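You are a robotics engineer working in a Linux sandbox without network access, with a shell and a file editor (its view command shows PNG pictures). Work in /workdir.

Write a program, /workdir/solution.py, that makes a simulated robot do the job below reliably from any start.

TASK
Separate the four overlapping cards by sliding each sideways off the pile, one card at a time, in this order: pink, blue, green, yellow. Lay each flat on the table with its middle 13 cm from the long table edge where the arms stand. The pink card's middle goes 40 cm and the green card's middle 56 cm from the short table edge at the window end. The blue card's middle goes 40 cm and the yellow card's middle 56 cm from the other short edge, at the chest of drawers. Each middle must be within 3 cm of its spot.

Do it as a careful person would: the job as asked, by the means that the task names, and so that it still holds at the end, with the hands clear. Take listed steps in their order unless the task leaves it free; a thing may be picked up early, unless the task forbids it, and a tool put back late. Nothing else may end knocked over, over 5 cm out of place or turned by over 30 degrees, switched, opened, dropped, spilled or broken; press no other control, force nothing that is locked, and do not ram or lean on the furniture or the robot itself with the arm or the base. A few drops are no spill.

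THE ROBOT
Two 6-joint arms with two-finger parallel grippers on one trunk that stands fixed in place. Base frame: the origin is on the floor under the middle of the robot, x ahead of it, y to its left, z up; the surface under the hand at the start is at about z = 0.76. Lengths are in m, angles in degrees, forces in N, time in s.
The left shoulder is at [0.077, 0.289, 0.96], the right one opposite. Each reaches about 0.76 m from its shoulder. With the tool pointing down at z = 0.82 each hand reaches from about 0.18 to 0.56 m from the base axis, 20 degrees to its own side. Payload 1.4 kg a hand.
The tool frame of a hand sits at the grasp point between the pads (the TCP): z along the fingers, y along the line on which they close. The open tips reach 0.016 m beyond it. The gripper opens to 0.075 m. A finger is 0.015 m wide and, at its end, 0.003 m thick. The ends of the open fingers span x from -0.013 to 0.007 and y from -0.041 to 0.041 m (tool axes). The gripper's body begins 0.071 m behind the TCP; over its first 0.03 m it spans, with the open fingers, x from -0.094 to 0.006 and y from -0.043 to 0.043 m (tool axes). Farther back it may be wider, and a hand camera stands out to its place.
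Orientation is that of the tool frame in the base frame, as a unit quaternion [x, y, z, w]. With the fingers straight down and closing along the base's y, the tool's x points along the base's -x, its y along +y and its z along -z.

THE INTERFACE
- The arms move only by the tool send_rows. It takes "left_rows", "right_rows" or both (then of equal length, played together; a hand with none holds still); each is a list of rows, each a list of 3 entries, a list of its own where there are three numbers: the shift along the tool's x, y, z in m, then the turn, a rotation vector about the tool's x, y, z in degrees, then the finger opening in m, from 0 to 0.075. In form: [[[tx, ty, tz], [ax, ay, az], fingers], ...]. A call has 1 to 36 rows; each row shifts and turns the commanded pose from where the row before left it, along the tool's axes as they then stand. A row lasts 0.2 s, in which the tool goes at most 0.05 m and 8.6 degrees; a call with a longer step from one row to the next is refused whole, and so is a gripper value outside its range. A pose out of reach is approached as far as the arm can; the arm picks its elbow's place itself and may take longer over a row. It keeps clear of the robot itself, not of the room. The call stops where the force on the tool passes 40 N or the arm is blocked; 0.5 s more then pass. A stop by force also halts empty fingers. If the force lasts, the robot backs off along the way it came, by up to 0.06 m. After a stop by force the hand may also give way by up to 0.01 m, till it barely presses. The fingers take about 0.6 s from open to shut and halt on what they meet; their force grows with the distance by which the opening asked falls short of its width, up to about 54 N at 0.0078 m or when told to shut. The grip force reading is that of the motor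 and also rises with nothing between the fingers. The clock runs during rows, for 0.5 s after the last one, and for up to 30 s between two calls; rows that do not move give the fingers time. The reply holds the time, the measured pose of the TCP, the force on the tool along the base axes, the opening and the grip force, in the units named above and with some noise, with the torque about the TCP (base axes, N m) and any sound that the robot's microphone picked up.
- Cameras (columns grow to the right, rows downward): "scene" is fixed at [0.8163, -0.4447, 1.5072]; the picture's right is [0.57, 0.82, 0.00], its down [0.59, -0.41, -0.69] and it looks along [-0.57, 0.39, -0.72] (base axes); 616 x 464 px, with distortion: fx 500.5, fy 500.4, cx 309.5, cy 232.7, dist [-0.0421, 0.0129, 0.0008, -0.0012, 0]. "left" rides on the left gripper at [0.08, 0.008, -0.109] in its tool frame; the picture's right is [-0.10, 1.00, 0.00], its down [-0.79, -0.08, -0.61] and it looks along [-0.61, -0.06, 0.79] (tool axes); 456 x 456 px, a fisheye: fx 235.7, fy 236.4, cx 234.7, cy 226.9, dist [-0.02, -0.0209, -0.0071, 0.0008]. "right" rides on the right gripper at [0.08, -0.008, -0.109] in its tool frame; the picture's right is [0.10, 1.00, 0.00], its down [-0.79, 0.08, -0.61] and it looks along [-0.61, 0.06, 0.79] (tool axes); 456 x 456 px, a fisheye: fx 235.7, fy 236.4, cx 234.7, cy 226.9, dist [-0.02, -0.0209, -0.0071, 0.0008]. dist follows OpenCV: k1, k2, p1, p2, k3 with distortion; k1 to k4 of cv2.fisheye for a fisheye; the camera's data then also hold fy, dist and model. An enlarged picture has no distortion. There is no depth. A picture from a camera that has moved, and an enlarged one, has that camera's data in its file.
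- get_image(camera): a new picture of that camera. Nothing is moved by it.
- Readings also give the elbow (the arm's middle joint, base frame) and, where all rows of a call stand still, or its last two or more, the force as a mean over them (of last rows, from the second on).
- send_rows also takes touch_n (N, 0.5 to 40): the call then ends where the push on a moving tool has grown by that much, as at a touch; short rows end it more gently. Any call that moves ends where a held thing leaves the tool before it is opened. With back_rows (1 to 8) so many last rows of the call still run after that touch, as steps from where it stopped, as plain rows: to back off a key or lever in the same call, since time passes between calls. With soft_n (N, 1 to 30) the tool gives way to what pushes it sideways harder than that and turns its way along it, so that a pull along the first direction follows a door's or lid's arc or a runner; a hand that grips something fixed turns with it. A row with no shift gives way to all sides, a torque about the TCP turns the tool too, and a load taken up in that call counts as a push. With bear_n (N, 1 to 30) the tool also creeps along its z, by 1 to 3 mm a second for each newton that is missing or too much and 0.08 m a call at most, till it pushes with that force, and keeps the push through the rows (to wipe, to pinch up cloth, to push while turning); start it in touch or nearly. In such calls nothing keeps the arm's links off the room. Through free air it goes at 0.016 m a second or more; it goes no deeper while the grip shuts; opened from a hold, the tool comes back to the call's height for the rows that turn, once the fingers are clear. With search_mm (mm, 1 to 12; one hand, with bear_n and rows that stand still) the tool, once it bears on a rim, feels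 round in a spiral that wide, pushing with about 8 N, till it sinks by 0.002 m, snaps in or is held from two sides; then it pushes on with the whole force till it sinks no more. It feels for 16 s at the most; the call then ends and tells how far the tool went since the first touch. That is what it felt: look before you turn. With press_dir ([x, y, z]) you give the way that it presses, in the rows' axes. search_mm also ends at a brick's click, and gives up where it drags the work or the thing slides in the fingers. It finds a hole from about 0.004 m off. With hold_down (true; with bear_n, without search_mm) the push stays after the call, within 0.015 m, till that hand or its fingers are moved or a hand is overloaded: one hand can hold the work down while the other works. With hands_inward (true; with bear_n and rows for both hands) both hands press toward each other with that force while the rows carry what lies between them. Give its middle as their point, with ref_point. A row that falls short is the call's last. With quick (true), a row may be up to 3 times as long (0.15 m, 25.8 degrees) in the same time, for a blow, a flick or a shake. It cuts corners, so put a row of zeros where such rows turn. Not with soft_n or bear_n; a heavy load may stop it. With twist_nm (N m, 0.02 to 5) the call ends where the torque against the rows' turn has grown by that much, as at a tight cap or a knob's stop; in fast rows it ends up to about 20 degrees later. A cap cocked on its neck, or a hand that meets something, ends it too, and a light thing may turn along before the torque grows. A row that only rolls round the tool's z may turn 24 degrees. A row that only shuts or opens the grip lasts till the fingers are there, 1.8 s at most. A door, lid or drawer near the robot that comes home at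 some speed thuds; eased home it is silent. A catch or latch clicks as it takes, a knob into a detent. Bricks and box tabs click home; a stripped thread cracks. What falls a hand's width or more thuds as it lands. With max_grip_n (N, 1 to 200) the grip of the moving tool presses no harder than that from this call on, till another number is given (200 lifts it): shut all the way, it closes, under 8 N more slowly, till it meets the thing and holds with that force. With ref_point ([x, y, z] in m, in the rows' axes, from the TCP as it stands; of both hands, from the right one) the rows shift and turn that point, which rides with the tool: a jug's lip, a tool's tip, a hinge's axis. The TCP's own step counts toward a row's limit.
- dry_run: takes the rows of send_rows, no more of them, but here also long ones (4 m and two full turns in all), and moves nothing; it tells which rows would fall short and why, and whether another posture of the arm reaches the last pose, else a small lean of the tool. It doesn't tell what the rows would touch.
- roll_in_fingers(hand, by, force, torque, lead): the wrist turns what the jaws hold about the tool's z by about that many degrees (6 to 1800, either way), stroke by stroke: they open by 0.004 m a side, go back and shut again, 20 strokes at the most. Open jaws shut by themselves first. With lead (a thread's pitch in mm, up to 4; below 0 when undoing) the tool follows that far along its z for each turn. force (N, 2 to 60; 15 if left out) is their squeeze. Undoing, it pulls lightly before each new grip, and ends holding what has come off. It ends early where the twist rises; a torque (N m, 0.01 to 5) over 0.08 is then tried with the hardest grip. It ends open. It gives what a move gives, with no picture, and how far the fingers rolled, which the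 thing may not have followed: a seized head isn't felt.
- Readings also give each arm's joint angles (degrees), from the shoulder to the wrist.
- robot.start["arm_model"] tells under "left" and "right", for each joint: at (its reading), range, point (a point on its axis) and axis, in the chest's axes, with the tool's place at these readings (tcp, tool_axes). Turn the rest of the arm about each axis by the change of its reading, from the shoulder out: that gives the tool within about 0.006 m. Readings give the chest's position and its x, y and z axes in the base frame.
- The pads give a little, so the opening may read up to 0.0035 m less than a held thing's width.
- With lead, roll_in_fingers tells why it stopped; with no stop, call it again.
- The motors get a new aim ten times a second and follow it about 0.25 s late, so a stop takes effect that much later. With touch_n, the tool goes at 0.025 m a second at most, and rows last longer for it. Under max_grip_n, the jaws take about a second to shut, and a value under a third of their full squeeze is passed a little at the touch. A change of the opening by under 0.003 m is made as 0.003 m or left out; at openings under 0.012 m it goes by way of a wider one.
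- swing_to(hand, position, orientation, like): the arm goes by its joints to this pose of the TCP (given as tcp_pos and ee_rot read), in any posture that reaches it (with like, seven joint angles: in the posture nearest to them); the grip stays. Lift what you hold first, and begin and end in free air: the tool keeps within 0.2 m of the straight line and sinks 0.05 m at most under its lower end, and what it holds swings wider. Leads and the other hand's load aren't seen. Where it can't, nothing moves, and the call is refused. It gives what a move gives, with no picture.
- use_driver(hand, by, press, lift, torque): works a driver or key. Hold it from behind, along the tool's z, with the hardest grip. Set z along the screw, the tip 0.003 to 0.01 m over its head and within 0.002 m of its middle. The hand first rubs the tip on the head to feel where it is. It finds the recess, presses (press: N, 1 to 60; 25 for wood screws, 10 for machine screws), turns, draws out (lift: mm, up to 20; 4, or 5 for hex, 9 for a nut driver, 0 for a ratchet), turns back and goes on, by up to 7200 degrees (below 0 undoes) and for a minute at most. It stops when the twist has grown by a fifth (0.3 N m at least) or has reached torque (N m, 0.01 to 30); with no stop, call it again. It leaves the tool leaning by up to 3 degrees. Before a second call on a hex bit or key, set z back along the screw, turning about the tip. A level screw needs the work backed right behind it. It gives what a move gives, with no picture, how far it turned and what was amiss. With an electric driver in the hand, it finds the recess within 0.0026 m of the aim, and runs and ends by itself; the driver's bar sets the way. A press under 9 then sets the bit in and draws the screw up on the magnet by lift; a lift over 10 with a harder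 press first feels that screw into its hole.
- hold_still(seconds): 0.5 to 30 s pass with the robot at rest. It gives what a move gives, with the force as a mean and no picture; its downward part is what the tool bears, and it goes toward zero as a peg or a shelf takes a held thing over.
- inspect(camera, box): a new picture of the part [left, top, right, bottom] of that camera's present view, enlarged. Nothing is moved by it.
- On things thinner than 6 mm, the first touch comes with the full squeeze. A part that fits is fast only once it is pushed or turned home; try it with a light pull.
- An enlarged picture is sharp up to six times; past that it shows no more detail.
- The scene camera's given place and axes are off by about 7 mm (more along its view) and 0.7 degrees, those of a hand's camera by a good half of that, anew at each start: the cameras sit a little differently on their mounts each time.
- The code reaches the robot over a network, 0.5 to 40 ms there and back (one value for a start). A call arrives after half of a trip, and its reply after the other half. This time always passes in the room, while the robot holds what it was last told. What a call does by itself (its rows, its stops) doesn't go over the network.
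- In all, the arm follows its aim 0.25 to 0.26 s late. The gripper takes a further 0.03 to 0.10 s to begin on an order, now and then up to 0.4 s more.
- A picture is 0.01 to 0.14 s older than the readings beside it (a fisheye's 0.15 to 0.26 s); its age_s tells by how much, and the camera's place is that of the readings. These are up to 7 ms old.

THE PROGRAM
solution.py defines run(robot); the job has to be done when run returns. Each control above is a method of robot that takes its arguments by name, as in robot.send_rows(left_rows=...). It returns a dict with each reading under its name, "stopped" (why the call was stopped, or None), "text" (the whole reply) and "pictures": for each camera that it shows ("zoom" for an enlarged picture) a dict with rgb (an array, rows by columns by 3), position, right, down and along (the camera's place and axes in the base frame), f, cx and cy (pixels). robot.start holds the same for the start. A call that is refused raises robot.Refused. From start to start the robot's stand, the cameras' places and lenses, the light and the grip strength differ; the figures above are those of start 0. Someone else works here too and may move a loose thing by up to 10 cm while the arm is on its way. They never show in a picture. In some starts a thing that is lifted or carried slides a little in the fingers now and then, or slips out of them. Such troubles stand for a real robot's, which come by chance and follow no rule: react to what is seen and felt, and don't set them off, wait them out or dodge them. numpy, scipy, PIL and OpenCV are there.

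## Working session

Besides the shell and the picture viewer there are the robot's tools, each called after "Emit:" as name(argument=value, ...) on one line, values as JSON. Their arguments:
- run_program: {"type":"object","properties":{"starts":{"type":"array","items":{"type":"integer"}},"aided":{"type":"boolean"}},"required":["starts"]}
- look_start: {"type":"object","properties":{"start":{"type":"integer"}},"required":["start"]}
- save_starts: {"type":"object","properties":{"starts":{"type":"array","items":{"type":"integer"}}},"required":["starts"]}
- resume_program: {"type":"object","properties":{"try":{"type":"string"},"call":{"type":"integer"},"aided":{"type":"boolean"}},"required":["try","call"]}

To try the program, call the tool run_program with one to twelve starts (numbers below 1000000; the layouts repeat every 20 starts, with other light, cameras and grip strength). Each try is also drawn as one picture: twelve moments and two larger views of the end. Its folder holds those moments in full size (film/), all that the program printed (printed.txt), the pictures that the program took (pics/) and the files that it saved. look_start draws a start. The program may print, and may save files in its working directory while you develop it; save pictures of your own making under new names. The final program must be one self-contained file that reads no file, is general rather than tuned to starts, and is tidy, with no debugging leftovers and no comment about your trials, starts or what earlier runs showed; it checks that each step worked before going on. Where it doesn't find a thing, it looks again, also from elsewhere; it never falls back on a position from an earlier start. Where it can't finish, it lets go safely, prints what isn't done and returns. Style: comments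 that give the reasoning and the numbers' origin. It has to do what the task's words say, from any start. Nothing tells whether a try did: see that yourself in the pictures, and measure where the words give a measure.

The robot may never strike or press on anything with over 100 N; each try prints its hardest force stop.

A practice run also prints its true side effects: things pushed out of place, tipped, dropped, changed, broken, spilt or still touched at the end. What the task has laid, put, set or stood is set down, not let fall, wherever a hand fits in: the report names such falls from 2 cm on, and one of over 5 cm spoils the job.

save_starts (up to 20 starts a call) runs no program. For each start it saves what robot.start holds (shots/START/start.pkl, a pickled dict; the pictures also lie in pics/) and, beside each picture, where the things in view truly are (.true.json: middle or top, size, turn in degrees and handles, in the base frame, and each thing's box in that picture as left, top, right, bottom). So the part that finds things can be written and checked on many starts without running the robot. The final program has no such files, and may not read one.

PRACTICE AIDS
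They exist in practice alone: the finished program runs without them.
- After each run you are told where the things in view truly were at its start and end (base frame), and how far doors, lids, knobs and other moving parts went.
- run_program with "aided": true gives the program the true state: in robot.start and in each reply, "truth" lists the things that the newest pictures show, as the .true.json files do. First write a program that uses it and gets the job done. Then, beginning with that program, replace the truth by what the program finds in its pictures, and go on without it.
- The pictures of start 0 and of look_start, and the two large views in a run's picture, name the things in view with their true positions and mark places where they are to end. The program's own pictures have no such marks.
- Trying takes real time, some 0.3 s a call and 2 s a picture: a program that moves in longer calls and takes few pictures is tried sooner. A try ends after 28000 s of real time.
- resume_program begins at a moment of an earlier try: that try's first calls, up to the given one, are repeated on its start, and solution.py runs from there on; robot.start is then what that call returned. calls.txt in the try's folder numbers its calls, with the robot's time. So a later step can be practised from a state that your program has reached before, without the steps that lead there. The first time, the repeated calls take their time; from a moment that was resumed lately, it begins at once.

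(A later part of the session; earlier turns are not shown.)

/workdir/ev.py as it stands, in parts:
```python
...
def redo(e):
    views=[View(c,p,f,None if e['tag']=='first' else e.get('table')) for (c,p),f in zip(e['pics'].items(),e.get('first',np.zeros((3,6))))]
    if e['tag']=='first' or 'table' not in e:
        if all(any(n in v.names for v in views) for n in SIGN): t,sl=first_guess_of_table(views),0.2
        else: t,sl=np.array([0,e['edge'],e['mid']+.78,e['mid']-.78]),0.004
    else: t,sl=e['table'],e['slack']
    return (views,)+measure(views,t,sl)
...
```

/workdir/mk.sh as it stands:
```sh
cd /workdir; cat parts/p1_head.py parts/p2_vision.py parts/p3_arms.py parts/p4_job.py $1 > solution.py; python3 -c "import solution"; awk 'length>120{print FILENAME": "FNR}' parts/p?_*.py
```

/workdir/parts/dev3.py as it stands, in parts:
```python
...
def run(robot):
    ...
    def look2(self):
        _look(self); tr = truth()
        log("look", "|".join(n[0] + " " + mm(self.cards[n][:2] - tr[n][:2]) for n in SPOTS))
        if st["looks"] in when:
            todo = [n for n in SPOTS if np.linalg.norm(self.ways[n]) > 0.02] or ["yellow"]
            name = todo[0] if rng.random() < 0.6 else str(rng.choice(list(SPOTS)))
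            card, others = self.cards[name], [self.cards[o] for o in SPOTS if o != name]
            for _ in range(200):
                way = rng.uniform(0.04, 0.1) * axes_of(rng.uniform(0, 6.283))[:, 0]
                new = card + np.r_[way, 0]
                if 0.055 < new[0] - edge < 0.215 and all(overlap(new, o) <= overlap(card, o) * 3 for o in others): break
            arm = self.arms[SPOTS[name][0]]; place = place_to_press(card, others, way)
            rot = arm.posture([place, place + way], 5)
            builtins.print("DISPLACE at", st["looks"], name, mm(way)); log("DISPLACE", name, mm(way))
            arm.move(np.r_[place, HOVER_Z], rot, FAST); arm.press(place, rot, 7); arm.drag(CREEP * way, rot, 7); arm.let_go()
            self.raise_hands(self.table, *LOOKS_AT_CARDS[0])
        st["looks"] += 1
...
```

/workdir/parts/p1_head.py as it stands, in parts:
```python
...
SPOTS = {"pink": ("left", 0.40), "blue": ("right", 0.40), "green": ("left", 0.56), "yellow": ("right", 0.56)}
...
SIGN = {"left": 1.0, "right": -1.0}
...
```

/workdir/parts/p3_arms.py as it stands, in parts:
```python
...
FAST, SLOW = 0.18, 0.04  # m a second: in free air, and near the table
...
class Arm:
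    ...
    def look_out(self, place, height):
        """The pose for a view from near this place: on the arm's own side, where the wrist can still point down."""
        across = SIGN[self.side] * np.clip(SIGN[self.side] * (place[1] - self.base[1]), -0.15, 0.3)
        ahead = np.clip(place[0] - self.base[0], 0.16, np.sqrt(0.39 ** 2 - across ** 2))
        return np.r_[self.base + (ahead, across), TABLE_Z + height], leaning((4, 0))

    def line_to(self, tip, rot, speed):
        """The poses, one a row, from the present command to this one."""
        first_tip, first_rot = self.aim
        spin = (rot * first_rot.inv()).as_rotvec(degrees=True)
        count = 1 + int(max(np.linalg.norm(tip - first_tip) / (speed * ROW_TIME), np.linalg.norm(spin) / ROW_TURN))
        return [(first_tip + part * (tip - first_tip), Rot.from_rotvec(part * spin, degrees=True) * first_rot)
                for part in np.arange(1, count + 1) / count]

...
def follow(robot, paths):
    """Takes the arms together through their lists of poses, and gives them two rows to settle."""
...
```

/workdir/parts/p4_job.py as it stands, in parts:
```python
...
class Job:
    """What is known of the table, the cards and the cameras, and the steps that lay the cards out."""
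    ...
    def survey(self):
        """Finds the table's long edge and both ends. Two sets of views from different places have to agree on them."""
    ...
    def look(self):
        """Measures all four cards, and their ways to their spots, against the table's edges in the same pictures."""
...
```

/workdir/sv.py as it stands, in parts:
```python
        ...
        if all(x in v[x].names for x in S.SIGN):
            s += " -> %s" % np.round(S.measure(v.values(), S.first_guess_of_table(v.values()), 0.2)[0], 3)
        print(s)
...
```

```bash
cd /workdir && sed -i 's/S.first_guess_of_table(v.values())/np.r_[0, *S.rough_edges(v.values()).values()]/' replay.py sv.py && sed -i 's/first_guess_of_table(views)/np.r_[0, *rough_edges(views).values()]/' ev.py && sed -i 's/self.raise_hands(self.table, \*/self.raise_hands(*/' parts/dev3.py && python3 sv.py runs/018_start23 3 && cat > parts/dev4.py <<'E'


# ---- development only: the survey and the first look alone
def run(robot):
    mm = lambda v: " ".join("%d" % round(1000 * x) for x in np.ravel(v))
    strip = [t for t in robot.start["truth"] if t["name"] == "front table strip"][0]["top"]
    edge, mid = strip[0] - 0.13, strip[1]
    tr = dict(zip(SPOTS, [np.array(t["centre"][:2]) for t in robot.start["truth"] if t["name"] == "blank card"]))
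    job = Job(robot); seen = []; take = job.take_views
    def take2(sides):
        v = take(sides); seen.append("".join(s[0] if s in v[s].names else "-" for s in SIGN)); return v
    job.take_views = take2
    try:
        job.survey(); seen.append("/"); job.look()
        err = [np.linalg.norm(tr[n] + job.ways[n] - (edge + 0.13, mid + SIGN[s] * (0.78 - d))) for n, (s, d) in SPOTS.items()]
        print(*seen, "len", mm(job.table[2] - job.table[3]), "err", mm(err))
    except Failure as why:
        print(*seen, "FAIL", why)
    follow(robot, {a: a.line_to(*a.look_out(a.base + (0.16, -SIGN[s] * 0.1), 0.2), FAST) for s, a in job.arms.items()})
E
sh mk.sh parts/dev4.py
```

```text
 scene@[0.69 0.53]: long 649 0.310 left@[0.16 0.46]: long 295 0.321 left 159 0.768 right@[ 0.16 -0.45]: long 399 0.307 right 170 -0.750 -> [ 0.007  0.318  0.772 -0.776]
 scene@[0.69 0.53]: long 644 0.310 left@[0.16 0.46]: long 293 0.321 left 163 0.769 right@[ 0.16 -0.45]: long 402 0.307 right 174 -0.750 -> [ 0.007  0.318  0.773 -0.777]
 scene@[0.69 0.53]: long 656 0.310 left@[0.16 0.54]: long 214 0.323 left 153 0.776 right@[ 0.16 -0.54]: long 368 0.310 right 162 -0.752 -> [ 0.007  0.319  0.777 -0.778]
```

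Emit:
run_program(starts=[23,26,27,28,29,30,31,32,33,34,35,36], aided=true)

```text
start 23: the program ran to its end; ended at 24 s after 13 calls; force stops 0; side effects: none; picture: runs/019_start23/film.png
truly, at the start (base frame, m): blank card middle [0.44, 0.13, 0.76], turned -90.0 degrees; front table strip top [0.445, 0.0, 0.76], turned -90.0 degrees; blank card middle [0.44, -0.125, 0.761], turned -90.0 degrees; blank card middle [0.46, 0.045, 0.761], turned -90.0 degrees; blank card middle [0.46, -0.04, 0.761], turned -90.0 degrees
truly, at the end (base frame, m): blank card middle [0.44, 0.13, 0.76], turned -90.0 degrees; front table strip top [0.445, 0.0, 0.76], turned -90.0 degrees; blank card middle [0.44, -0.125, 0.761], turned -90.0 degrees; blank card middle [0.46, 0.045, 0.761], turned -90.0 degrees; blank card middle [0.46, -0.04, 0.761], turned -90.0 degrees
truly, parts that move: loose clip tongue turns from 0 (shut) to 28 (open) degrees: -0 at the start, -0 to -0 on the way, -0 at the end
lr lr / lr len 1561 err 4 2 3 3

start 26: the program ran to its end; ended at 21 s after 13 calls; force stops 0; side effects: none; picture: runs/019_start26/film.png
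truly, at the start (base frame, m): blank card middle [0.39, 0.18, 0.76], turned -90.0 degrees; front table strip top [0.395, 0.05, 0.76], turned -90.0 degrees; blank card middle [0.39, -0.075, 0.761], turned -90.0 degrees; blank card middle [0.41, 0.095, 0.761], turned -90.0 degrees; blank card middle [0.41, 0.01, 0.761], turned -90.0 degrees
truly, at the end (base frame, m): blank card middle [0.39, 0.18, 0.76], turned -90.0 degrees; front table strip top [0.395, 0.05, 0.76], turned -90.0 degrees; blank card middle [0.39, -0.075, 0.761], turned -90.0 degrees; blank card middle [0.41, 0.095, 0.761], turned -90.0 degrees; blank card middle [0.41, 0.01, 0.761], turned -90.0 degrees; label strip middle [0.542, -0.387, 0.76], its own corners [[0.545, -0.35, 0.761], [0.53, -0.422, 0.761], [0.539, -0.424, 0.761], [0.554, -0.352, 0.761]], 100% lying open
truly, parts that move: loose clip tongue turns from 0 (shut) to 28 (open) degrees: -0 at the start, -0 to -0 on the way, -0 at the end
lr lr / lr len 1556 err 2 3 2 3

start 27: the program ran to its end; ended at 28 s after 13 calls; force stops 0; side effects: none; picture: runs/019_start27/film.png
truly, at the start (base frame, m): blank card middle [0.49, 0.08, 0.76], turned -90.0 degrees; front table strip top [0.495, -0.05, 0.76], turned -90.0 degrees; blank card middle [0.49, -0.175, 0.761], turned -90.0 degrees; blank card middle [0.51, -0.005, 0.761], turned -90.0 degrees; blank card middle [0.51, -0.09, 0.761], turned -90.0 degrees
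truly, at the end (base frame, m): blank card middle [0.49, 0.08, 0.76], turned -90.0 degrees; front table strip top [0.495, -0.05, 0.76], turned -90.0 degrees; blank card middle [0.49, -0.175, 0.761], turned -90.0 degrees; blank card middle [0.51, -0.005, 0.761], turned -90.0 degrees; blank card middle [0.51, -0.09, 0.761], turned -90.0 degrees
truly, parts that move: loose clip tongue turns from 0 (shut) to 28 (open) degrees: -0 at the start, -0 to -0 on the way, -0 at the end; loose clip tongue turns from 0 (shut) to 28 (open) degrees: -0 at the start, -0 to -0 on the way, -0 at the end
lr lr / lr len 1555 err 4 5 3 5

start 28: the program ran to its end; ended at 22 s after 13 calls; force stops 0; side effects: none; picture: runs/019_start28/film.png
truly, at the start (base frame, m): blank card middle [0.39, 0.08, 0.76], turned -90.0 degrees; front table strip top [0.395, -0.05, 0.76], turned -90.0 degrees; blank card middle [0.39, -0.175, 0.761], turned -90.0 degrees; blank card middle [0.41, -0.005, 0.761], turned -90.0 degrees; blank card middle [0.41, -0.09, 0.761], turned -90.0 degrees; blending brush middle [0.675, -0.229, 0.772], turned 9.0 degrees
truly, at the end (base frame, m): blank card middle [0.39, 0.08, 0.76], turned -90.0 degrees; front table strip top [0.395, -0.05, 0.76], turned -90.0 degrees; blank card middle [0.39, -0.175, 0.761], turned -90.0 degrees; blank card middle [0.41, -0.005, 0.761], turned -90.0 degrees; blank card middle [0.41, -0.09, 0.761], turned -90.0 degrees
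lr lr / lr len 1556 err 2 3 2 3

start 29: the program ran to its end; ended at 23 s after 13 calls; force stops 0; side effects: none; picture: runs/019_start29/film.png
truly, at the start (base frame, m): blank card middle [0.39, 0.23, 0.76], turned -90.0 degrees; front table strip top [0.395, 0.1, 0.76], turned -90.0 degrees; blank card middle [0.39, -0.025, 0.761], turned -90.0 degrees; blank card middle [0.41, 0.145, 0.761], turned -90.0 degrees; blank card middle [0.41, 0.06, 0.761], turned -90.0 degrees; label strip middle [0.542, -0.337, 0.76], its own corners [[0.545, -0.3, 0.761], [0.53, -0.372, 0.761], [0.539, -0.374, 0.761], [0.554, -0.302, 0.761]], 100% lying open
truly, at the end (base frame, m): blank card middle [0.39, 0.23, 0.76], turned -90.0 degrees; front table strip top [0.395, 0.1, 0.76], turned -90.0 degrees; blank card middle [0.39, -0.025, 0.761], turned -90.0 degrees; blank card middle [0.41, 0.145, 0.761], turned -90.0 degrees; blank card middle [0.41, 0.06, 0.761], turned -90.0 degrees; label strip middle [0.542, -0.337, 0.76], its own corners [[0.545, -0.3, 0.761], [0.53, -0.372, 0.761], [0.539, -0.374, 0.761], [0.554, -0.302, 0.761]], 100% lying open; label strip middle [0.574, -0.352, 0.761], its own corners [[0.565, -0.318, 0.762], [0.574, -0.387, 0.762], [0.583, -0.386, 0.762], [0.574, -0.317, 0.762]], 100% lying open
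lr lr / lr len 1555 err 3 4 3 3

start 30: the program ran to its end; ended at 20 s after 13 calls; force stops 0; side effects: none; picture: runs/019_start30/film.png
truly, at the start (base frame, m): blank card middle [0.34, 0.13, 0.76], turned -90.0 degrees; front table strip top [0.345, 0.0, 0.76], turned -90.0 degrees; blank card middle [0.34, -0.125, 0.761], turned -90.0 degrees; blank card middle [0.36, 0.045, 0.761], turned -90.0 degrees; blank card middle [0.36, -0.04, 0.761], turned -90.0 degrees; blending brush middle [0.625, -0.179, 0.772], turned 9.0 degrees; blending brush middle [0.628, -0.244, 0.772], turned -1.0 degrees; blending brush middle [0.637, -0.21, 0.772], turned -5.0 degrees; blending brush middle [0.626, -0.273, 0.772], turned 1.0 degrees; label strip middle [0.492, -0.437, 0.76], its own corners [[0.495, -0.4, 0.761], [0.48, -0.472, 0.761], [0.489, -0.474, 0.761], [0.504, -0.402, 0.761]], 100% lying open; blending brush middle [0.629, -0.303, 0.772], turned 5.0 degrees; blending brush middle [0.622, -0.329, 0.772], turned 4.0 degrees; label strip middle [0.524, -0.452, 0.761], its own corners [[0.515, -0.418, 0.762], [0.524, -0.487, 0.762], [0.533, -0.486, 0.762], [0.524, -0.417, 0.762]], 100% lying open; blending brush middle [0.672, -0.055, 0.781], turned -1.0 degrees; label strip middle [0.552, -0.441, 0.761], its own corners [[0.553, -0.406, 0.762], [0.542, -0.475, 0.763], [0.551, -0.476, 0.763], [0.562, -0.407, 0.762]], 100% lying open; blending brush middle [0.644, -0.353, 0.772], turned 7.0 degrees
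truly, at the end (base frame, m): blank card middle [0.34, 0.13, 0.76], turned -90.0 degrees; front table strip top [0.345, 0.0, 0.76], turned -90.0 degrees; blank card middle [0.34, -0.125, 0.761], turned -90.0 degrees; blank card middle [0.36, 0.045, 0.761], turned -90.0 degrees; blank card middle [0.36, -0.04, 0.761], turned -90.0 degrees; label strip middle [0.492, -0.437, 0.76], its own corners [[0.495, -0.4, 0.761], [0.48, -0.472, 0.761], [0.489, -0.474, 0.761], [0.504, -0.402, 0.761]], 100% lying open
truly, parts that move: loose clip tongue turns from 0 (shut) to 28 (open) degrees: -0 at the start, -0 to -0 on the way, -0 at the end; loose clip tongue turns from 0 (shut) to 28 (open) degrees: -0 at the start, -0 to -0 on the way, -0 at the end; loose clip tongue turns from 0 (shut) to 28 (open) degrees: -0 at the start, -0 to -0 on the way, -0 at the end
lr lr / lr len 1556 err 3 1 3 1

start 31: the program ran to its end; ended at 22 s after 13 calls; force stops 0; side effects: none; picture: runs/019_start31/film.png
truly, at the start (base frame, m): blank card middle [0.44, 0.13, 0.76], turned -90.0 degrees; front table strip top [0.445, 0.0, 0.76], turned -90.0 degrees; blank card middle [0.44, -0.125, 0.761], turned -90.0 degrees; blank card middle [0.46, 0.045, 0.761], turned -90.0 degrees; blank card middle [0.46, -0.04, 0.761], turned -90.0 degrees
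truly, at the end (base frame, m): blank card middle [0.44, 0.13, 0.76], turned -90.0 degrees; front table strip top [0.445, 0.0, 0.76], turned -90.0 degrees; blank card middle [0.44, -0.125, 0.761], turned -90.0 degrees; blank card middle [0.46, 0.045, 0.761], turned -90.0 degrees; blank card middle [0.46, -0.04, 0.761], turned -90.0 degrees
lr lr / lr len 1558 err 5 1 5 2

start 32: the program ran to its end; ended at 26 s after 13 calls; force stops 0; side effects: none; picture: runs/019_start32/film.png
truly, at the start (base frame, m): blank card middle [0.49, 0.13, 0.76], turned -90.0 degrees; front table strip top [0.495, 0.0, 0.76], turned -90.0 degrees; blank card middle [0.49, -0.125, 0.761], turned -90.0 degrees; blank card middle [0.51, 0.045, 0.761], turned -90.0 degrees; blank card middle [0.51, -0.04, 0.761], turned -90.0 degrees; label strip middle [0.642, -0.437, 0.76], its own corners [[0.645, -0.401, 0.761], [0.63, -0.472, 0.761], [0.639, -0.474, 0.761], [0.654, -0.402, 0.761]], 100% lying open
truly, at the end (base frame, m): blank card middle [0.49, 0.13, 0.76], turned -90.0 degrees; front table strip top [0.495, 0.0, 0.76], turned -90.0 degrees; blank card middle [0.49, -0.125, 0.761], turned -90.0 degrees; blank card middle [0.51, 0.045, 0.761], turned -90.0 degrees; blank card middle [0.51, -0.04, 0.761], turned -90.0 degrees
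lr lr / lr len 1562 err 1 3 1 4

start 33: the program ran to its end; ended at 24 s after 13 calls; force stops 0; side effects: none; picture: runs/019_start33/film.png
truly, at the start (base frame, m): blank card middle [0.49, 0.18, 0.76], turned -90.0 degrees; front table strip top [0.495, 0.05, 0.76], turned -90.0 degrees; blank card middle [0.49, -0.075, 0.761], turned -90.0 degrees; blank card middle [0.51, 0.095, 0.761], turned -90.0 degrees; blank card middle [0.51, 0.01, 0.761], turned -90.0 degrees
truly, at the end (base frame, m): blank card middle [0.49, 0.18, 0.76], turned -90.0 degrees; front table strip top [0.495, 0.05, 0.76], turned -90.0 degrees; blank card middle [0.49, -0.075, 0.761], turned -90.0 degrees; blank card middle [0.51, 0.095, 0.761], turned -90.0 degrees; blank card middle [0.51, 0.01, 0.761], turned -90.0 degrees
lr lr / lr len 1555 err 4 2 4 2

start 34: the program ran to its end; ended at 22 s after 13 calls; force stops 0; side effects: none; picture: runs/019_start34/film.png
truly, at the start (base frame, m): blank card middle [0.39, 0.18, 0.76], turned -90.0 degrees; front table strip top [0.395, 0.05, 0.76], turned -90.0 degrees; blank card middle [0.39, -0.075, 0.761], turned -90.0 degrees; blank card middle [0.41, 0.095, 0.761], turned -90.0 degrees; blank card middle [0.41, 0.01, 0.761], turned -90.0 degrees
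truly, at the end (base frame, m): blank card middle [0.39, 0.18, 0.76], turned -90.0 degrees; front table strip top [0.395, 0.05, 0.76], turned -90.0 degrees; blank card middle [0.39, -0.075, 0.761], turned -90.0 degrees; blank card middle [0.41, 0.095, 0.761], turned -90.0 degrees; blank card middle [0.41, 0.01, 0.761], turned -90.0 degrees; label strip middle [0.542, -0.387, 0.76], its own corners [[0.545, -0.35, 0.761], [0.53, -0.422, 0.761], [0.539, -0.424, 0.761], [0.554, -0.352, 0.761]], 100% lying open
lr lr / lr len 1551 err 6 5 6 4

start 35: the program ran to its end; ended at 28 s after 13 calls; force stops 0; side effects: none; picture: runs/019_start35/film.png
truly, at the start (base frame, m): blank card middle [0.49, 0.08, 0.76], turned -90.0 degrees; front table strip top [0.495, -0.05, 0.76], turned -90.0 degrees; blank card middle [0.49, -0.175, 0.761], turned -90.0 degrees; blank card middle [0.51, -0.005, 0.761], turned -90.0 degrees; blank card middle [0.51, -0.09, 0.761], turned -90.0 degrees
truly, at the end (base frame, m): blank card middle [0.49, 0.08, 0.76], turned -90.0 degrees; front table strip top [0.495, -0.05, 0.76], turned -90.0 degrees; blank card middle [0.49, -0.175, 0.761], turned -90.0 degrees; blank card middle [0.51, -0.005, 0.761], turned -90.0 degrees; blank card middle [0.51, -0.09, 0.761], turned -90.0 degrees
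lr lr / lr len 1554 err 3 8 3 6

start 36: the program ran to its end; ended at 30 s after 13 calls; force stops 0; side effects: none; picture: runs/019_start36/film.png
truly, at the start (base frame, m): blank card middle [0.49, 0.18, 0.76], turned -90.0 degrees; front table strip top [0.495, 0.05, 0.76], turned -90.0 degrees; blank card middle [0.49, -0.075, 0.761], turned -90.0 degrees; blank card middle [0.51, 0.095, 0.761], turned -90.0 degrees; blank card middle [0.51, 0.01, 0.761], turned -90.0 degrees
truly, at the end (base frame, m): blank card middle [0.49, 0.18, 0.76], turned -90.0 degrees; front table strip top [0.495, 0.05, 0.76], turned -90.0 degrees; blank card middle [0.49, -0.075, 0.761], turned -90.0 degrees; blank card middle [0.51, 0.095, 0.761], turned -90.0 degrees; blank card middle [0.51, 0.01, 0.761], turned -90.0 degrees
lr lr / lr len 1552 err 8 4 7 2
```

Emit:
run_program(starts=[37,38,39,40,41,42,43,44,45,46,47,48], aided=true)

```text
start 37: the program ran to its end; ended at 23 s after 13 calls; force stops 0; side effects: none; picture: runs/020_start37/film.png
truly, at the start (base frame, m): blank card middle [0.39, 0.18, 0.76], turned -90.0 degrees; front table strip top [0.395, 0.05, 0.76], turned -90.0 degrees; blank card middle [0.39, -0.075, 0.761], turned -90.0 degrees; blank card middle [0.41, 0.095, 0.761], turned -90.0 degrees; blank card middle [0.41, 0.01, 0.761], turned -90.0 degrees
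truly, at the end (base frame, m): blank card middle [0.39, 0.18, 0.76], turned -90.0 degrees; front table strip top [0.395, 0.05, 0.76], turned -90.0 degrees; blank card middle [0.39, -0.075, 0.761], turned -90.0 degrees; blank card middle [0.41, 0.095, 0.761], turned -90.0 degrees; blank card middle [0.41, 0.01, 0.761], turned -90.0 degrees; label strip middle [0.542, -0.387, 0.76], its own corners [[0.545, -0.35, 0.761], [0.53, -0.422, 0.761], [0.539, -0.424, 0.761], [0.554, -0.352, 0.761]], 100% lying open
lr lr / lr len 1553 err 7 2 6 2

start 38: the program ran to its end; ended at 27 s after 13 calls; force stops 0; side effects: none; picture: runs/020_start38/film.png
truly, at the start (base frame, m): blank card middle [0.49, 0.08, 0.76], turned -90.0 degrees; front table strip top [0.495, -0.05, 0.76], turned -90.0 degrees; blank card middle [0.49, -0.175, 0.761], turned -90.0 degrees; blank card middle [0.51, -0.005, 0.761], turned -90.0 degrees; blank card middle [0.51, -0.09, 0.761], turned -90.0 degrees
truly, at the end (base frame, m): blank card middle [0.49, 0.08, 0.76], turned -90.0 degrees; front table strip top [0.495, -0.05, 0.76], turned -90.0 degrees; blank card middle [0.49, -0.175, 0.761], turned -90.0 degrees; blank card middle [0.51, -0.005, 0.761], turned -90.0 degrees; blank card middle [0.51, -0.09, 0.761], turned -90.0 degrees
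lr lr / lr len 1554 err 6 2 5 0

start 39: the program ran to its end; ended at 25 s after 13 calls; force stops 0; side effects: none; picture: runs/020_start39/film.png
truly, at the start (base frame, m): blank card middle [0.49, 0.08, 0.76], turned -90.0 degrees; front table strip top [0.495, -0.05, 0.76], turned -90.0 degrees; blank card middle [0.49, -0.175, 0.761], turned -90.0 degrees; blank card middle [0.51, -0.005, 0.761], turned -90.0 degrees; blank card middle [0.51, -0.09, 0.761], turned -90.0 degrees
truly, at the end (base frame, m): blank card middle [0.49, 0.08, 0.76], turned -90.0 degrees; front table strip top [0.495, -0.05, 0.76], turned -90.0 degrees; blank card middle [0.49, -0.175, 0.761], turned -90.0 degrees; blank card middle [0.51, -0.005, 0.761], turned -90.0 degrees; blank card middle [0.51, -0.09, 0.761], turned -90.0 degrees
lr lr / lr len 1554 err 5 2 5 1

start 40: the program ran to its end; ended at 27 s after 13 calls; force stops 0; side effects: none; picture: runs/020_start40/film.png
truly, at the start (base frame, m): blank card middle [0.39, 0.08, 0.76], turned -90.0 degrees; front table strip top [0.395, -0.05, 0.76], turned -90.0 degrees; blank card middle [0.39, -0.175, 0.761], turned -90.0 degrees; blank card middle [0.41, -0.005, 0.761], turned -90.0 degrees; blank card middle [0.41, -0.09, 0.761], turned -90.0 degrees; label strip middle [0.542, -0.487, 0.76], its own corners [[0.545, -0.45, 0.761], [0.53, -0.522, 0.761], [0.539, -0.524, 0.761], [0.554, -0.452, 0.761]], 100% lying open; blending brush middle [0.675, -0.229, 0.772], turned 9.0 degrees; blending brush middle [0.678, -0.294, 0.772], turned -1.0 degrees; blending brush middle [0.687, -0.26, 0.772], turned -5.0 degrees; blending brush middle [0.676, -0.323, 0.772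], turned 1.0 degrees; label strip middle [0.574, -0.502, 0.761], its own corners [[0.565, -0.468, 0.762], [0.574, -0.537, 0.762], [0.583, -0.536, 0.762], [0.574, -0.467, 0.762]], 100% lying open; blending brush middle [0.679, -0.353, 0.772], turned 5.0 degrees; label strip middle [0.602, -0.491, 0.761], its own corners [[0.603, -0.456, 0.762], [0.592, -0.525, 0.763], [0.601, -0.526, 0.763], [0.612, -0.457, 0.762]], 100% lying open; blending brush middle [0.672, -0.379, 0.772], turned 4.0 degrees; blending brush middle [0.722, -0.105, 0.781], turned -1.0 degrees; sixth lower clip tongue middle [0.754, -0.107, 0.776], turned to -0.0 degrees (shut 0.0, open 28.0)
truly, at the end (base frame, m): blank card middle [0.39, 0.08, 0.76], turned -90.0 degrees; front table strip top [0.395, -0.05, 0.76], turned -90.0 degrees; blank card middle [0.39, -0.175, 0.761], turned -90.0 degrees; blank card middle [0.41, -0.005, 0.761], turned -90.0 degrees; blank card middle [0.41, -0.09, 0.761], turned -90.0 degrees
truly, parts that move: sixth lower clip tongue turns from 0 (shut) to 28 (open) degrees: -0 at the start, -0 to -0 on the way, -0 at the end
lr lr / lr len 1554 err 5 1 6 2

start 41: the program ran to its end; ended at 24 s after 13 calls; force stops 0; side effects: none; picture: runs/020_start41/film.png
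truly, at the start (base frame, m): blank card middle [0.39, 0.23, 0.76], turned -90.0 degrees; front table strip top [0.395, 0.1, 0.76], turned -90.0 degrees; blank card middle [0.39, -0.025, 0.761], turned -90.0 degrees; blank card middle [0.41, 0.145, 0.761], turned -90.0 degrees; blank card middle [0.41, 0.06, 0.761], turned -90.0 degrees
truly, at the end (base frame, m): blank card middle [0.39, 0.23, 0.76], turned -90.0 degrees; front table strip top [0.395, 0.1, 0.76], turned -90.0 degrees; blank card middle [0.39, -0.025, 0.761], turned -90.0 degrees; blank card middle [0.41, 0.145, 0.761], turned -90.0 degrees; blank card middle [0.41, 0.06, 0.761], turned -90.0 degrees; label strip middle [0.542, -0.337, 0.76], its own corners [[0.545, -0.3, 0.761], [0.53, -0.372, 0.761], [0.539, -0.374, 0.761], [0.554, -0.302, 0.761]], 100% lying open; label strip middle [0.574, -0.352, 0.761], its own corners [[0.565, -0.318, 0.762], [0.574, -0.387, 0.762], [0.583, -0.386, 0.762], [0.574, -0.317, 0.762]], 100% lying open
truly, parts that move: loose clip tongue turns from 0 (shut) to 28 (open) degrees: -0 at the start, -0 to -0 on the way, -0 at the end
lr lr / lr len 1554 err 4 4 3 3

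start 42: the program ran to its end; ended at 20 s after 13 calls; force stops 0; side effects: none; picture: runs/020_start42/film.png
truly, at the start (base frame, m): blank card middle [0.34, 0.13, 0.76], turned -90.0 degrees; front table strip top [0.345, 0.0, 0.76], turned -90.0 degrees; blank card middle [0.34, -0.125, 0.761], turned -90.0 degrees; blank card middle [0.36, 0.045, 0.761], turned -90.0 degrees; blank card middle [0.36, -0.04, 0.761], turned -90.0 degrees; blending brush middle [0.666, 0.276, 0.772], turned -11.0 degrees; blending brush middle [0.625, -0.179, 0.772], turned 9.0 degrees; blending brush middle [0.679, -0.019, 0.781], turned 2.0 degrees; blending brush middle [0.672, -0.054, 0.781], turned -1.0 degrees; blending brush middle [0.637, -0.21, 0.772], turned -5.0 degrees; blending brush middle [0.628, -0.244, 0.772], turned -1.0 degrees; blending brush middle [0.677, 0.319, 0.772], turned 8.0 degrees; blending brush middle [0.626, -0.273, 0.772], turned 1.0 degrees; label strip middle [0.492, -0.437, 0.76], its own corners [[0.495, -0.4, 0.761], [0.48, -0.472, 0.761], [0.489, -0.474, 0.761], [0.504, -0.402, 0.761]], 100% lying open; blending brush middle [0.674, 0.355, 0.772], turned -1.0 degrees; ornate picture frame middle [0.761, 0.04, 0.769], turned -90.0 degrees
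truly, at the end (base frame, m): blank card middle [0.34, 0.13, 0.76], turned -90.0 degrees; front table strip top [0.345, 0.0, 0.76], turned -90.0 degrees; blank card middle [0.34, -0.125, 0.761], turned -90.0 degrees; blank card middle [0.36, 0.045, 0.761], turned -90.0 degrees; blank card middle [0.36, -0.04, 0.761], turned -90.0 degrees; label strip middle [0.492, -0.437, 0.76], its own corners [[0.495, -0.4, 0.761], [0.48, -0.472, 0.761], [0.489, -0.474, 0.761], [0.504, -0.402, 0.761]], 100% lying open; label strip middle [0.524, -0.452, 0.761], its own corners [[0.515, -0.418, 0.762], [0.524, -0.487, 0.762], [0.533, -0.486, 0.762], [0.524, -0.417, 0.762]], 100% lying open
lr lr / lr len 1559 err 3 1 3 2

start 43: the program ran to its end; ended at 25 s after 13 calls; force stops 0; side effects: none; picture: runs/020_start43/film.png
truly, at the start (base frame, m): blank card middle [0.44, 0.13, 0.76], turned -90.0 degrees; front table strip top [0.445, 0.0, 0.76], turned -90.0 degrees; blank card middle [0.44, -0.125, 0.761], turned -90.0 degrees; blank card middle [0.46, 0.045, 0.761], turned -90.0 degrees; blank card middle [0.46, -0.04, 0.761], turned -90.0 degrees; blending brush middle [0.725, -0.179, 0.772], turned 9.0 degrees; label strip middle [0.592, -0.437, 0.76], its own corners [[0.595, -0.4, 0.761], [0.58, -0.472, 0.761], [0.589, -0.474, 0.761], [0.604, -0.402, 0.761]], 100% lying open; blending brush middle [0.728, -0.244, 0.772], turned -1.0 degrees; blending brush middle [0.737, -0.21, 0.772], turned -5.0 degrees; blending brush middle [0.726, -0.273, 0.772], turned 1.0 degrees; blending brush middle [0.729, -0.303, 0.772], turned 5.0 degrees; label strip middle [0.624, -0.452, 0.761], its own corners [[0.615, -0.418, 0.762], [0.624,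 -0.487, 0.762], [0.633, -0.486, 0.762], [0.624, -0.417, 0.762]], 100% lying open; blending brush middle [0.772, -0.055, 0.781], turned -1.0 degrees
truly, at the end (base frame, m): blank card middle [0.44, 0.13, 0.76], turned -90.0 degrees; front table strip top [0.445, 0.0, 0.76], turned -90.0 degrees; blank card middle [0.44, -0.125, 0.761], turned -90.0 degrees; blank card middle [0.46, 0.045, 0.761], turned -90.0 degrees; blank card middle [0.46, -0.04, 0.761], turned -90.0 degrees
truly, parts that move: loose clip tongue turns from 0 (shut) to 28 (open) degrees: -0 at the start, -0 to -0 on the way, -0 at the end; loose clip tongue turns from 0 (shut) to 28 (open) degrees: -0 at the start, -0 to -0 on the way, -0 at the end
lr lr / lr len 1560 err 2 1 2 2

start 44: the program ran to its end; ended at 30 s after 13 calls; force stops 0; side effects: none; picture: runs/020_start44/film.png
truly, at the start (base frame, m): blank card middle [0.49, 0.13, 0.76], turned -90.0 degrees; front table strip top [0.495, 0.0, 0.76], turned -90.0 degrees; blank card middle [0.49, -0.125, 0.761], turned -90.0 degrees; blank card middle [0.51, 0.045, 0.761], turned -90.0 degrees; blank card middle [0.51, -0.04, 0.761], turned -90.0 degrees
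truly, at the end (base frame, m): blank card middle [0.49, 0.13, 0.76], turned -90.0 degrees; front table strip top [0.495, 0.0, 0.76], turned -90.0 degrees; blank card middle [0.49, -0.125, 0.761], turned -90.0 degrees; blank card middle [0.51, 0.045, 0.761], turned -90.0 degrees; blank card middle [0.51, -0.04, 0.761], turned -90.0 degrees
truly, parts that move: loose clip tongue turns from 0 (shut) to 28 (open) degrees: -0 at the start, -0 to -0 on the way, -0 at the end; loose clip tongue turns from 0 (shut) to 28 (open) degrees: -0 at the start, -0 to -0 on the way, -0 at the end
lr lr / lr len 1563 err 1 1 0 2

start 45: the program ran to its end; ended at 29 s after 13 calls; force stops 0; side effects: none; picture: runs/020_start45/film.png
truly, at the start (base frame, m): blank card middle [0.49, 0.18, 0.76], turned -90.0 degrees; front table strip top [0.495, 0.05, 0.76], turned -90.0 degrees; blank card middle [0.49, -0.075, 0.761], turned -90.0 degrees; blank card middle [0.51, 0.095, 0.761], turned -90.0 degrees; blank card middle [0.51, 0.01, 0.761], turned -90.0 degrees
truly, at the end (base frame, m): blank card middle [0.49, 0.18, 0.76], turned -90.0 degrees; front table strip top [0.495, 0.05, 0.76], turned -90.0 degrees; blank card middle [0.49, -0.075, 0.761], turned -90.0 degrees; blank card middle [0.51, 0.095, 0.761], turned -90.0 degrees; blank card middle [0.51, 0.01, 0.761], turned -90.0 degrees
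truly, parts that move: loose clip tongue turns from 0 (shut) to 28 (open) degrees: -0 at the start, -0 to -0 on the way, -0 at the end
lr lr / lr len 1560 err 4 3 4 4

start 46: the program ran to its end; ended at 22 s after 13 calls; force stops 0; side effects: none; picture: runs/020_start46/film.png
truly, at the start (base frame, m): blank card middle [0.39, 0.18, 0.76], turned -90.0 degrees; front table strip top [0.395, 0.05, 0.76], turned -90.0 degrees; blank card middle [0.39, -0.075, 0.761], turned -90.0 degrees; blank card middle [0.41, 0.095, 0.761], turned -90.0 degrees; blank card middle [0.41, 0.01, 0.761], turned -90.0 degrees; label strip middle [0.542, -0.387, 0.76], its own corners [[0.545, -0.35, 0.761], [0.53, -0.422, 0.761], [0.539, -0.424, 0.761], [0.554, -0.352, 0.761]], 100% lying open; blending brush middle [0.716, 0.326, 0.772], turned -11.0 degrees; blending brush middle [0.675, -0.129, 0.772], turned 9.0 degrees; label strip middle [0.574, -0.402, 0.761], its own corners [[0.565, -0.368, 0.762], [0.574, -0.437, 0.762], [0.583, -0.436, 0.762], [0.574, -0.367, 0.762]], 100% lying open; blending brush middle [0.678, -0.194, 0.772], turned -1.0 degrees; third lower clip tongue middle [0.755, 0.105, 0.776], turned to -0.0 degrees (shut 0.0, open 28.0); blending brush middle [0.676, -0.223, 0.772], turned 1.0 degrees; blending brush middle [0.687, -0.16, 0.772], turned -5.0 degrees; blending brush middle [0.728, 0.369, 0.772], turned 8.0 degrees
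truly, at the end (base frame, m): blank card middle [0.39, 0.18, 0.76], turned -90.0 degrees; front table strip top [0.395, 0.05, 0.76], turned -90.0 degrees; blank card middle [0.39, -0.075, 0.761], turned -90.0 degrees; blank card middle [0.41, 0.095, 0.761], turned -90.0 degrees; blank card middle [0.41, 0.01, 0.761], turned -90.0 degrees; label strip middle [0.542, -0.387, 0.76], its own corners [[0.545, -0.35, 0.761], [0.53, -0.422, 0.761], [0.539, -0.424, 0.761], [0.554, -0.352, 0.761]], 100% lying open
truly, parts that move: third lower clip tongue turns from 0 (shut) to 28 (open) degrees: -0 at the start, -0 to -0 on the way, -0 at the end
lr lr / lr len 1559 err 2 2 3 1

start 47: the program ran to its end; ended at 26 s after 13 calls; force stops 0; side effects: none; picture: runs/020_start47/film.png
truly, at the start (base frame, m): blank card middle [0.49, 0.08, 0.76], turned -90.0 degrees; front table strip top [0.495, -0.05, 0.76], turned -90.0 degrees; blank card middle [0.49, -0.175, 0.761], turned -90.0 degrees; blank card middle [0.51, -0.005, 0.761], turned -90.0 degrees; blank card middle [0.51, -0.09, 0.761], turned -90.0 degrees
truly, at the end (base frame, m): blank card middle [0.49, 0.08, 0.76], turned -90.0 degrees; front table strip top [0.495, -0.05, 0.76], turned -90.0 degrees; blank card middle [0.49, -0.175, 0.761], turned -90.0 degrees; blank card middle [0.51, -0.005, 0.761], turned -90.0 degrees; blank card middle [0.51, -0.09, 0.761], turned -90.0 degrees
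lr lr / lr len 1555 err 1 4 1 3

start 48: the program ran to its end; ended at 25 s after 13 calls; force stops 0; side effects: none; picture: runs/020_start48/film.png
truly, at the start (base frame, m): blank card middle [0.39, 0.08, 0.76], turned -90.0 degrees; front table strip top [0.395, -0.05, 0.76], turned -90.0 degrees; blank card middle [0.39, -0.175, 0.761], turned -90.0 degrees; blank card middle [0.41, -0.005, 0.761], turned -90.0 degrees; blank card middle [0.41, -0.09, 0.761], turned -90.0 degrees
truly, at the end (base frame, m): blank card middle [0.39, 0.08, 0.76], turned -90.0 degrees; front table strip top [0.395, -0.05, 0.76], turned -90.0 degrees; blank card middle [0.39, -0.175, 0.761], turned -90.0 degrees; blank card middle [0.41, -0.005, 0.761], turned -90.0 degrees; blank card middle [0.41, -0.09, 0.761], turned -90.0 degrees
truly, parts that move: loose clip tongue turns from 0 (shut) to 28 (open) degrees: -0 at the start, -0 to -0 on the way, -0 at the end; loose clip tongue turns from 0 (shut) to 28 (open) degrees: -0 at the start, -0 to -0 on the way, -0 at the end
lr lr / lr len 1561 err 1 1 0 0
```

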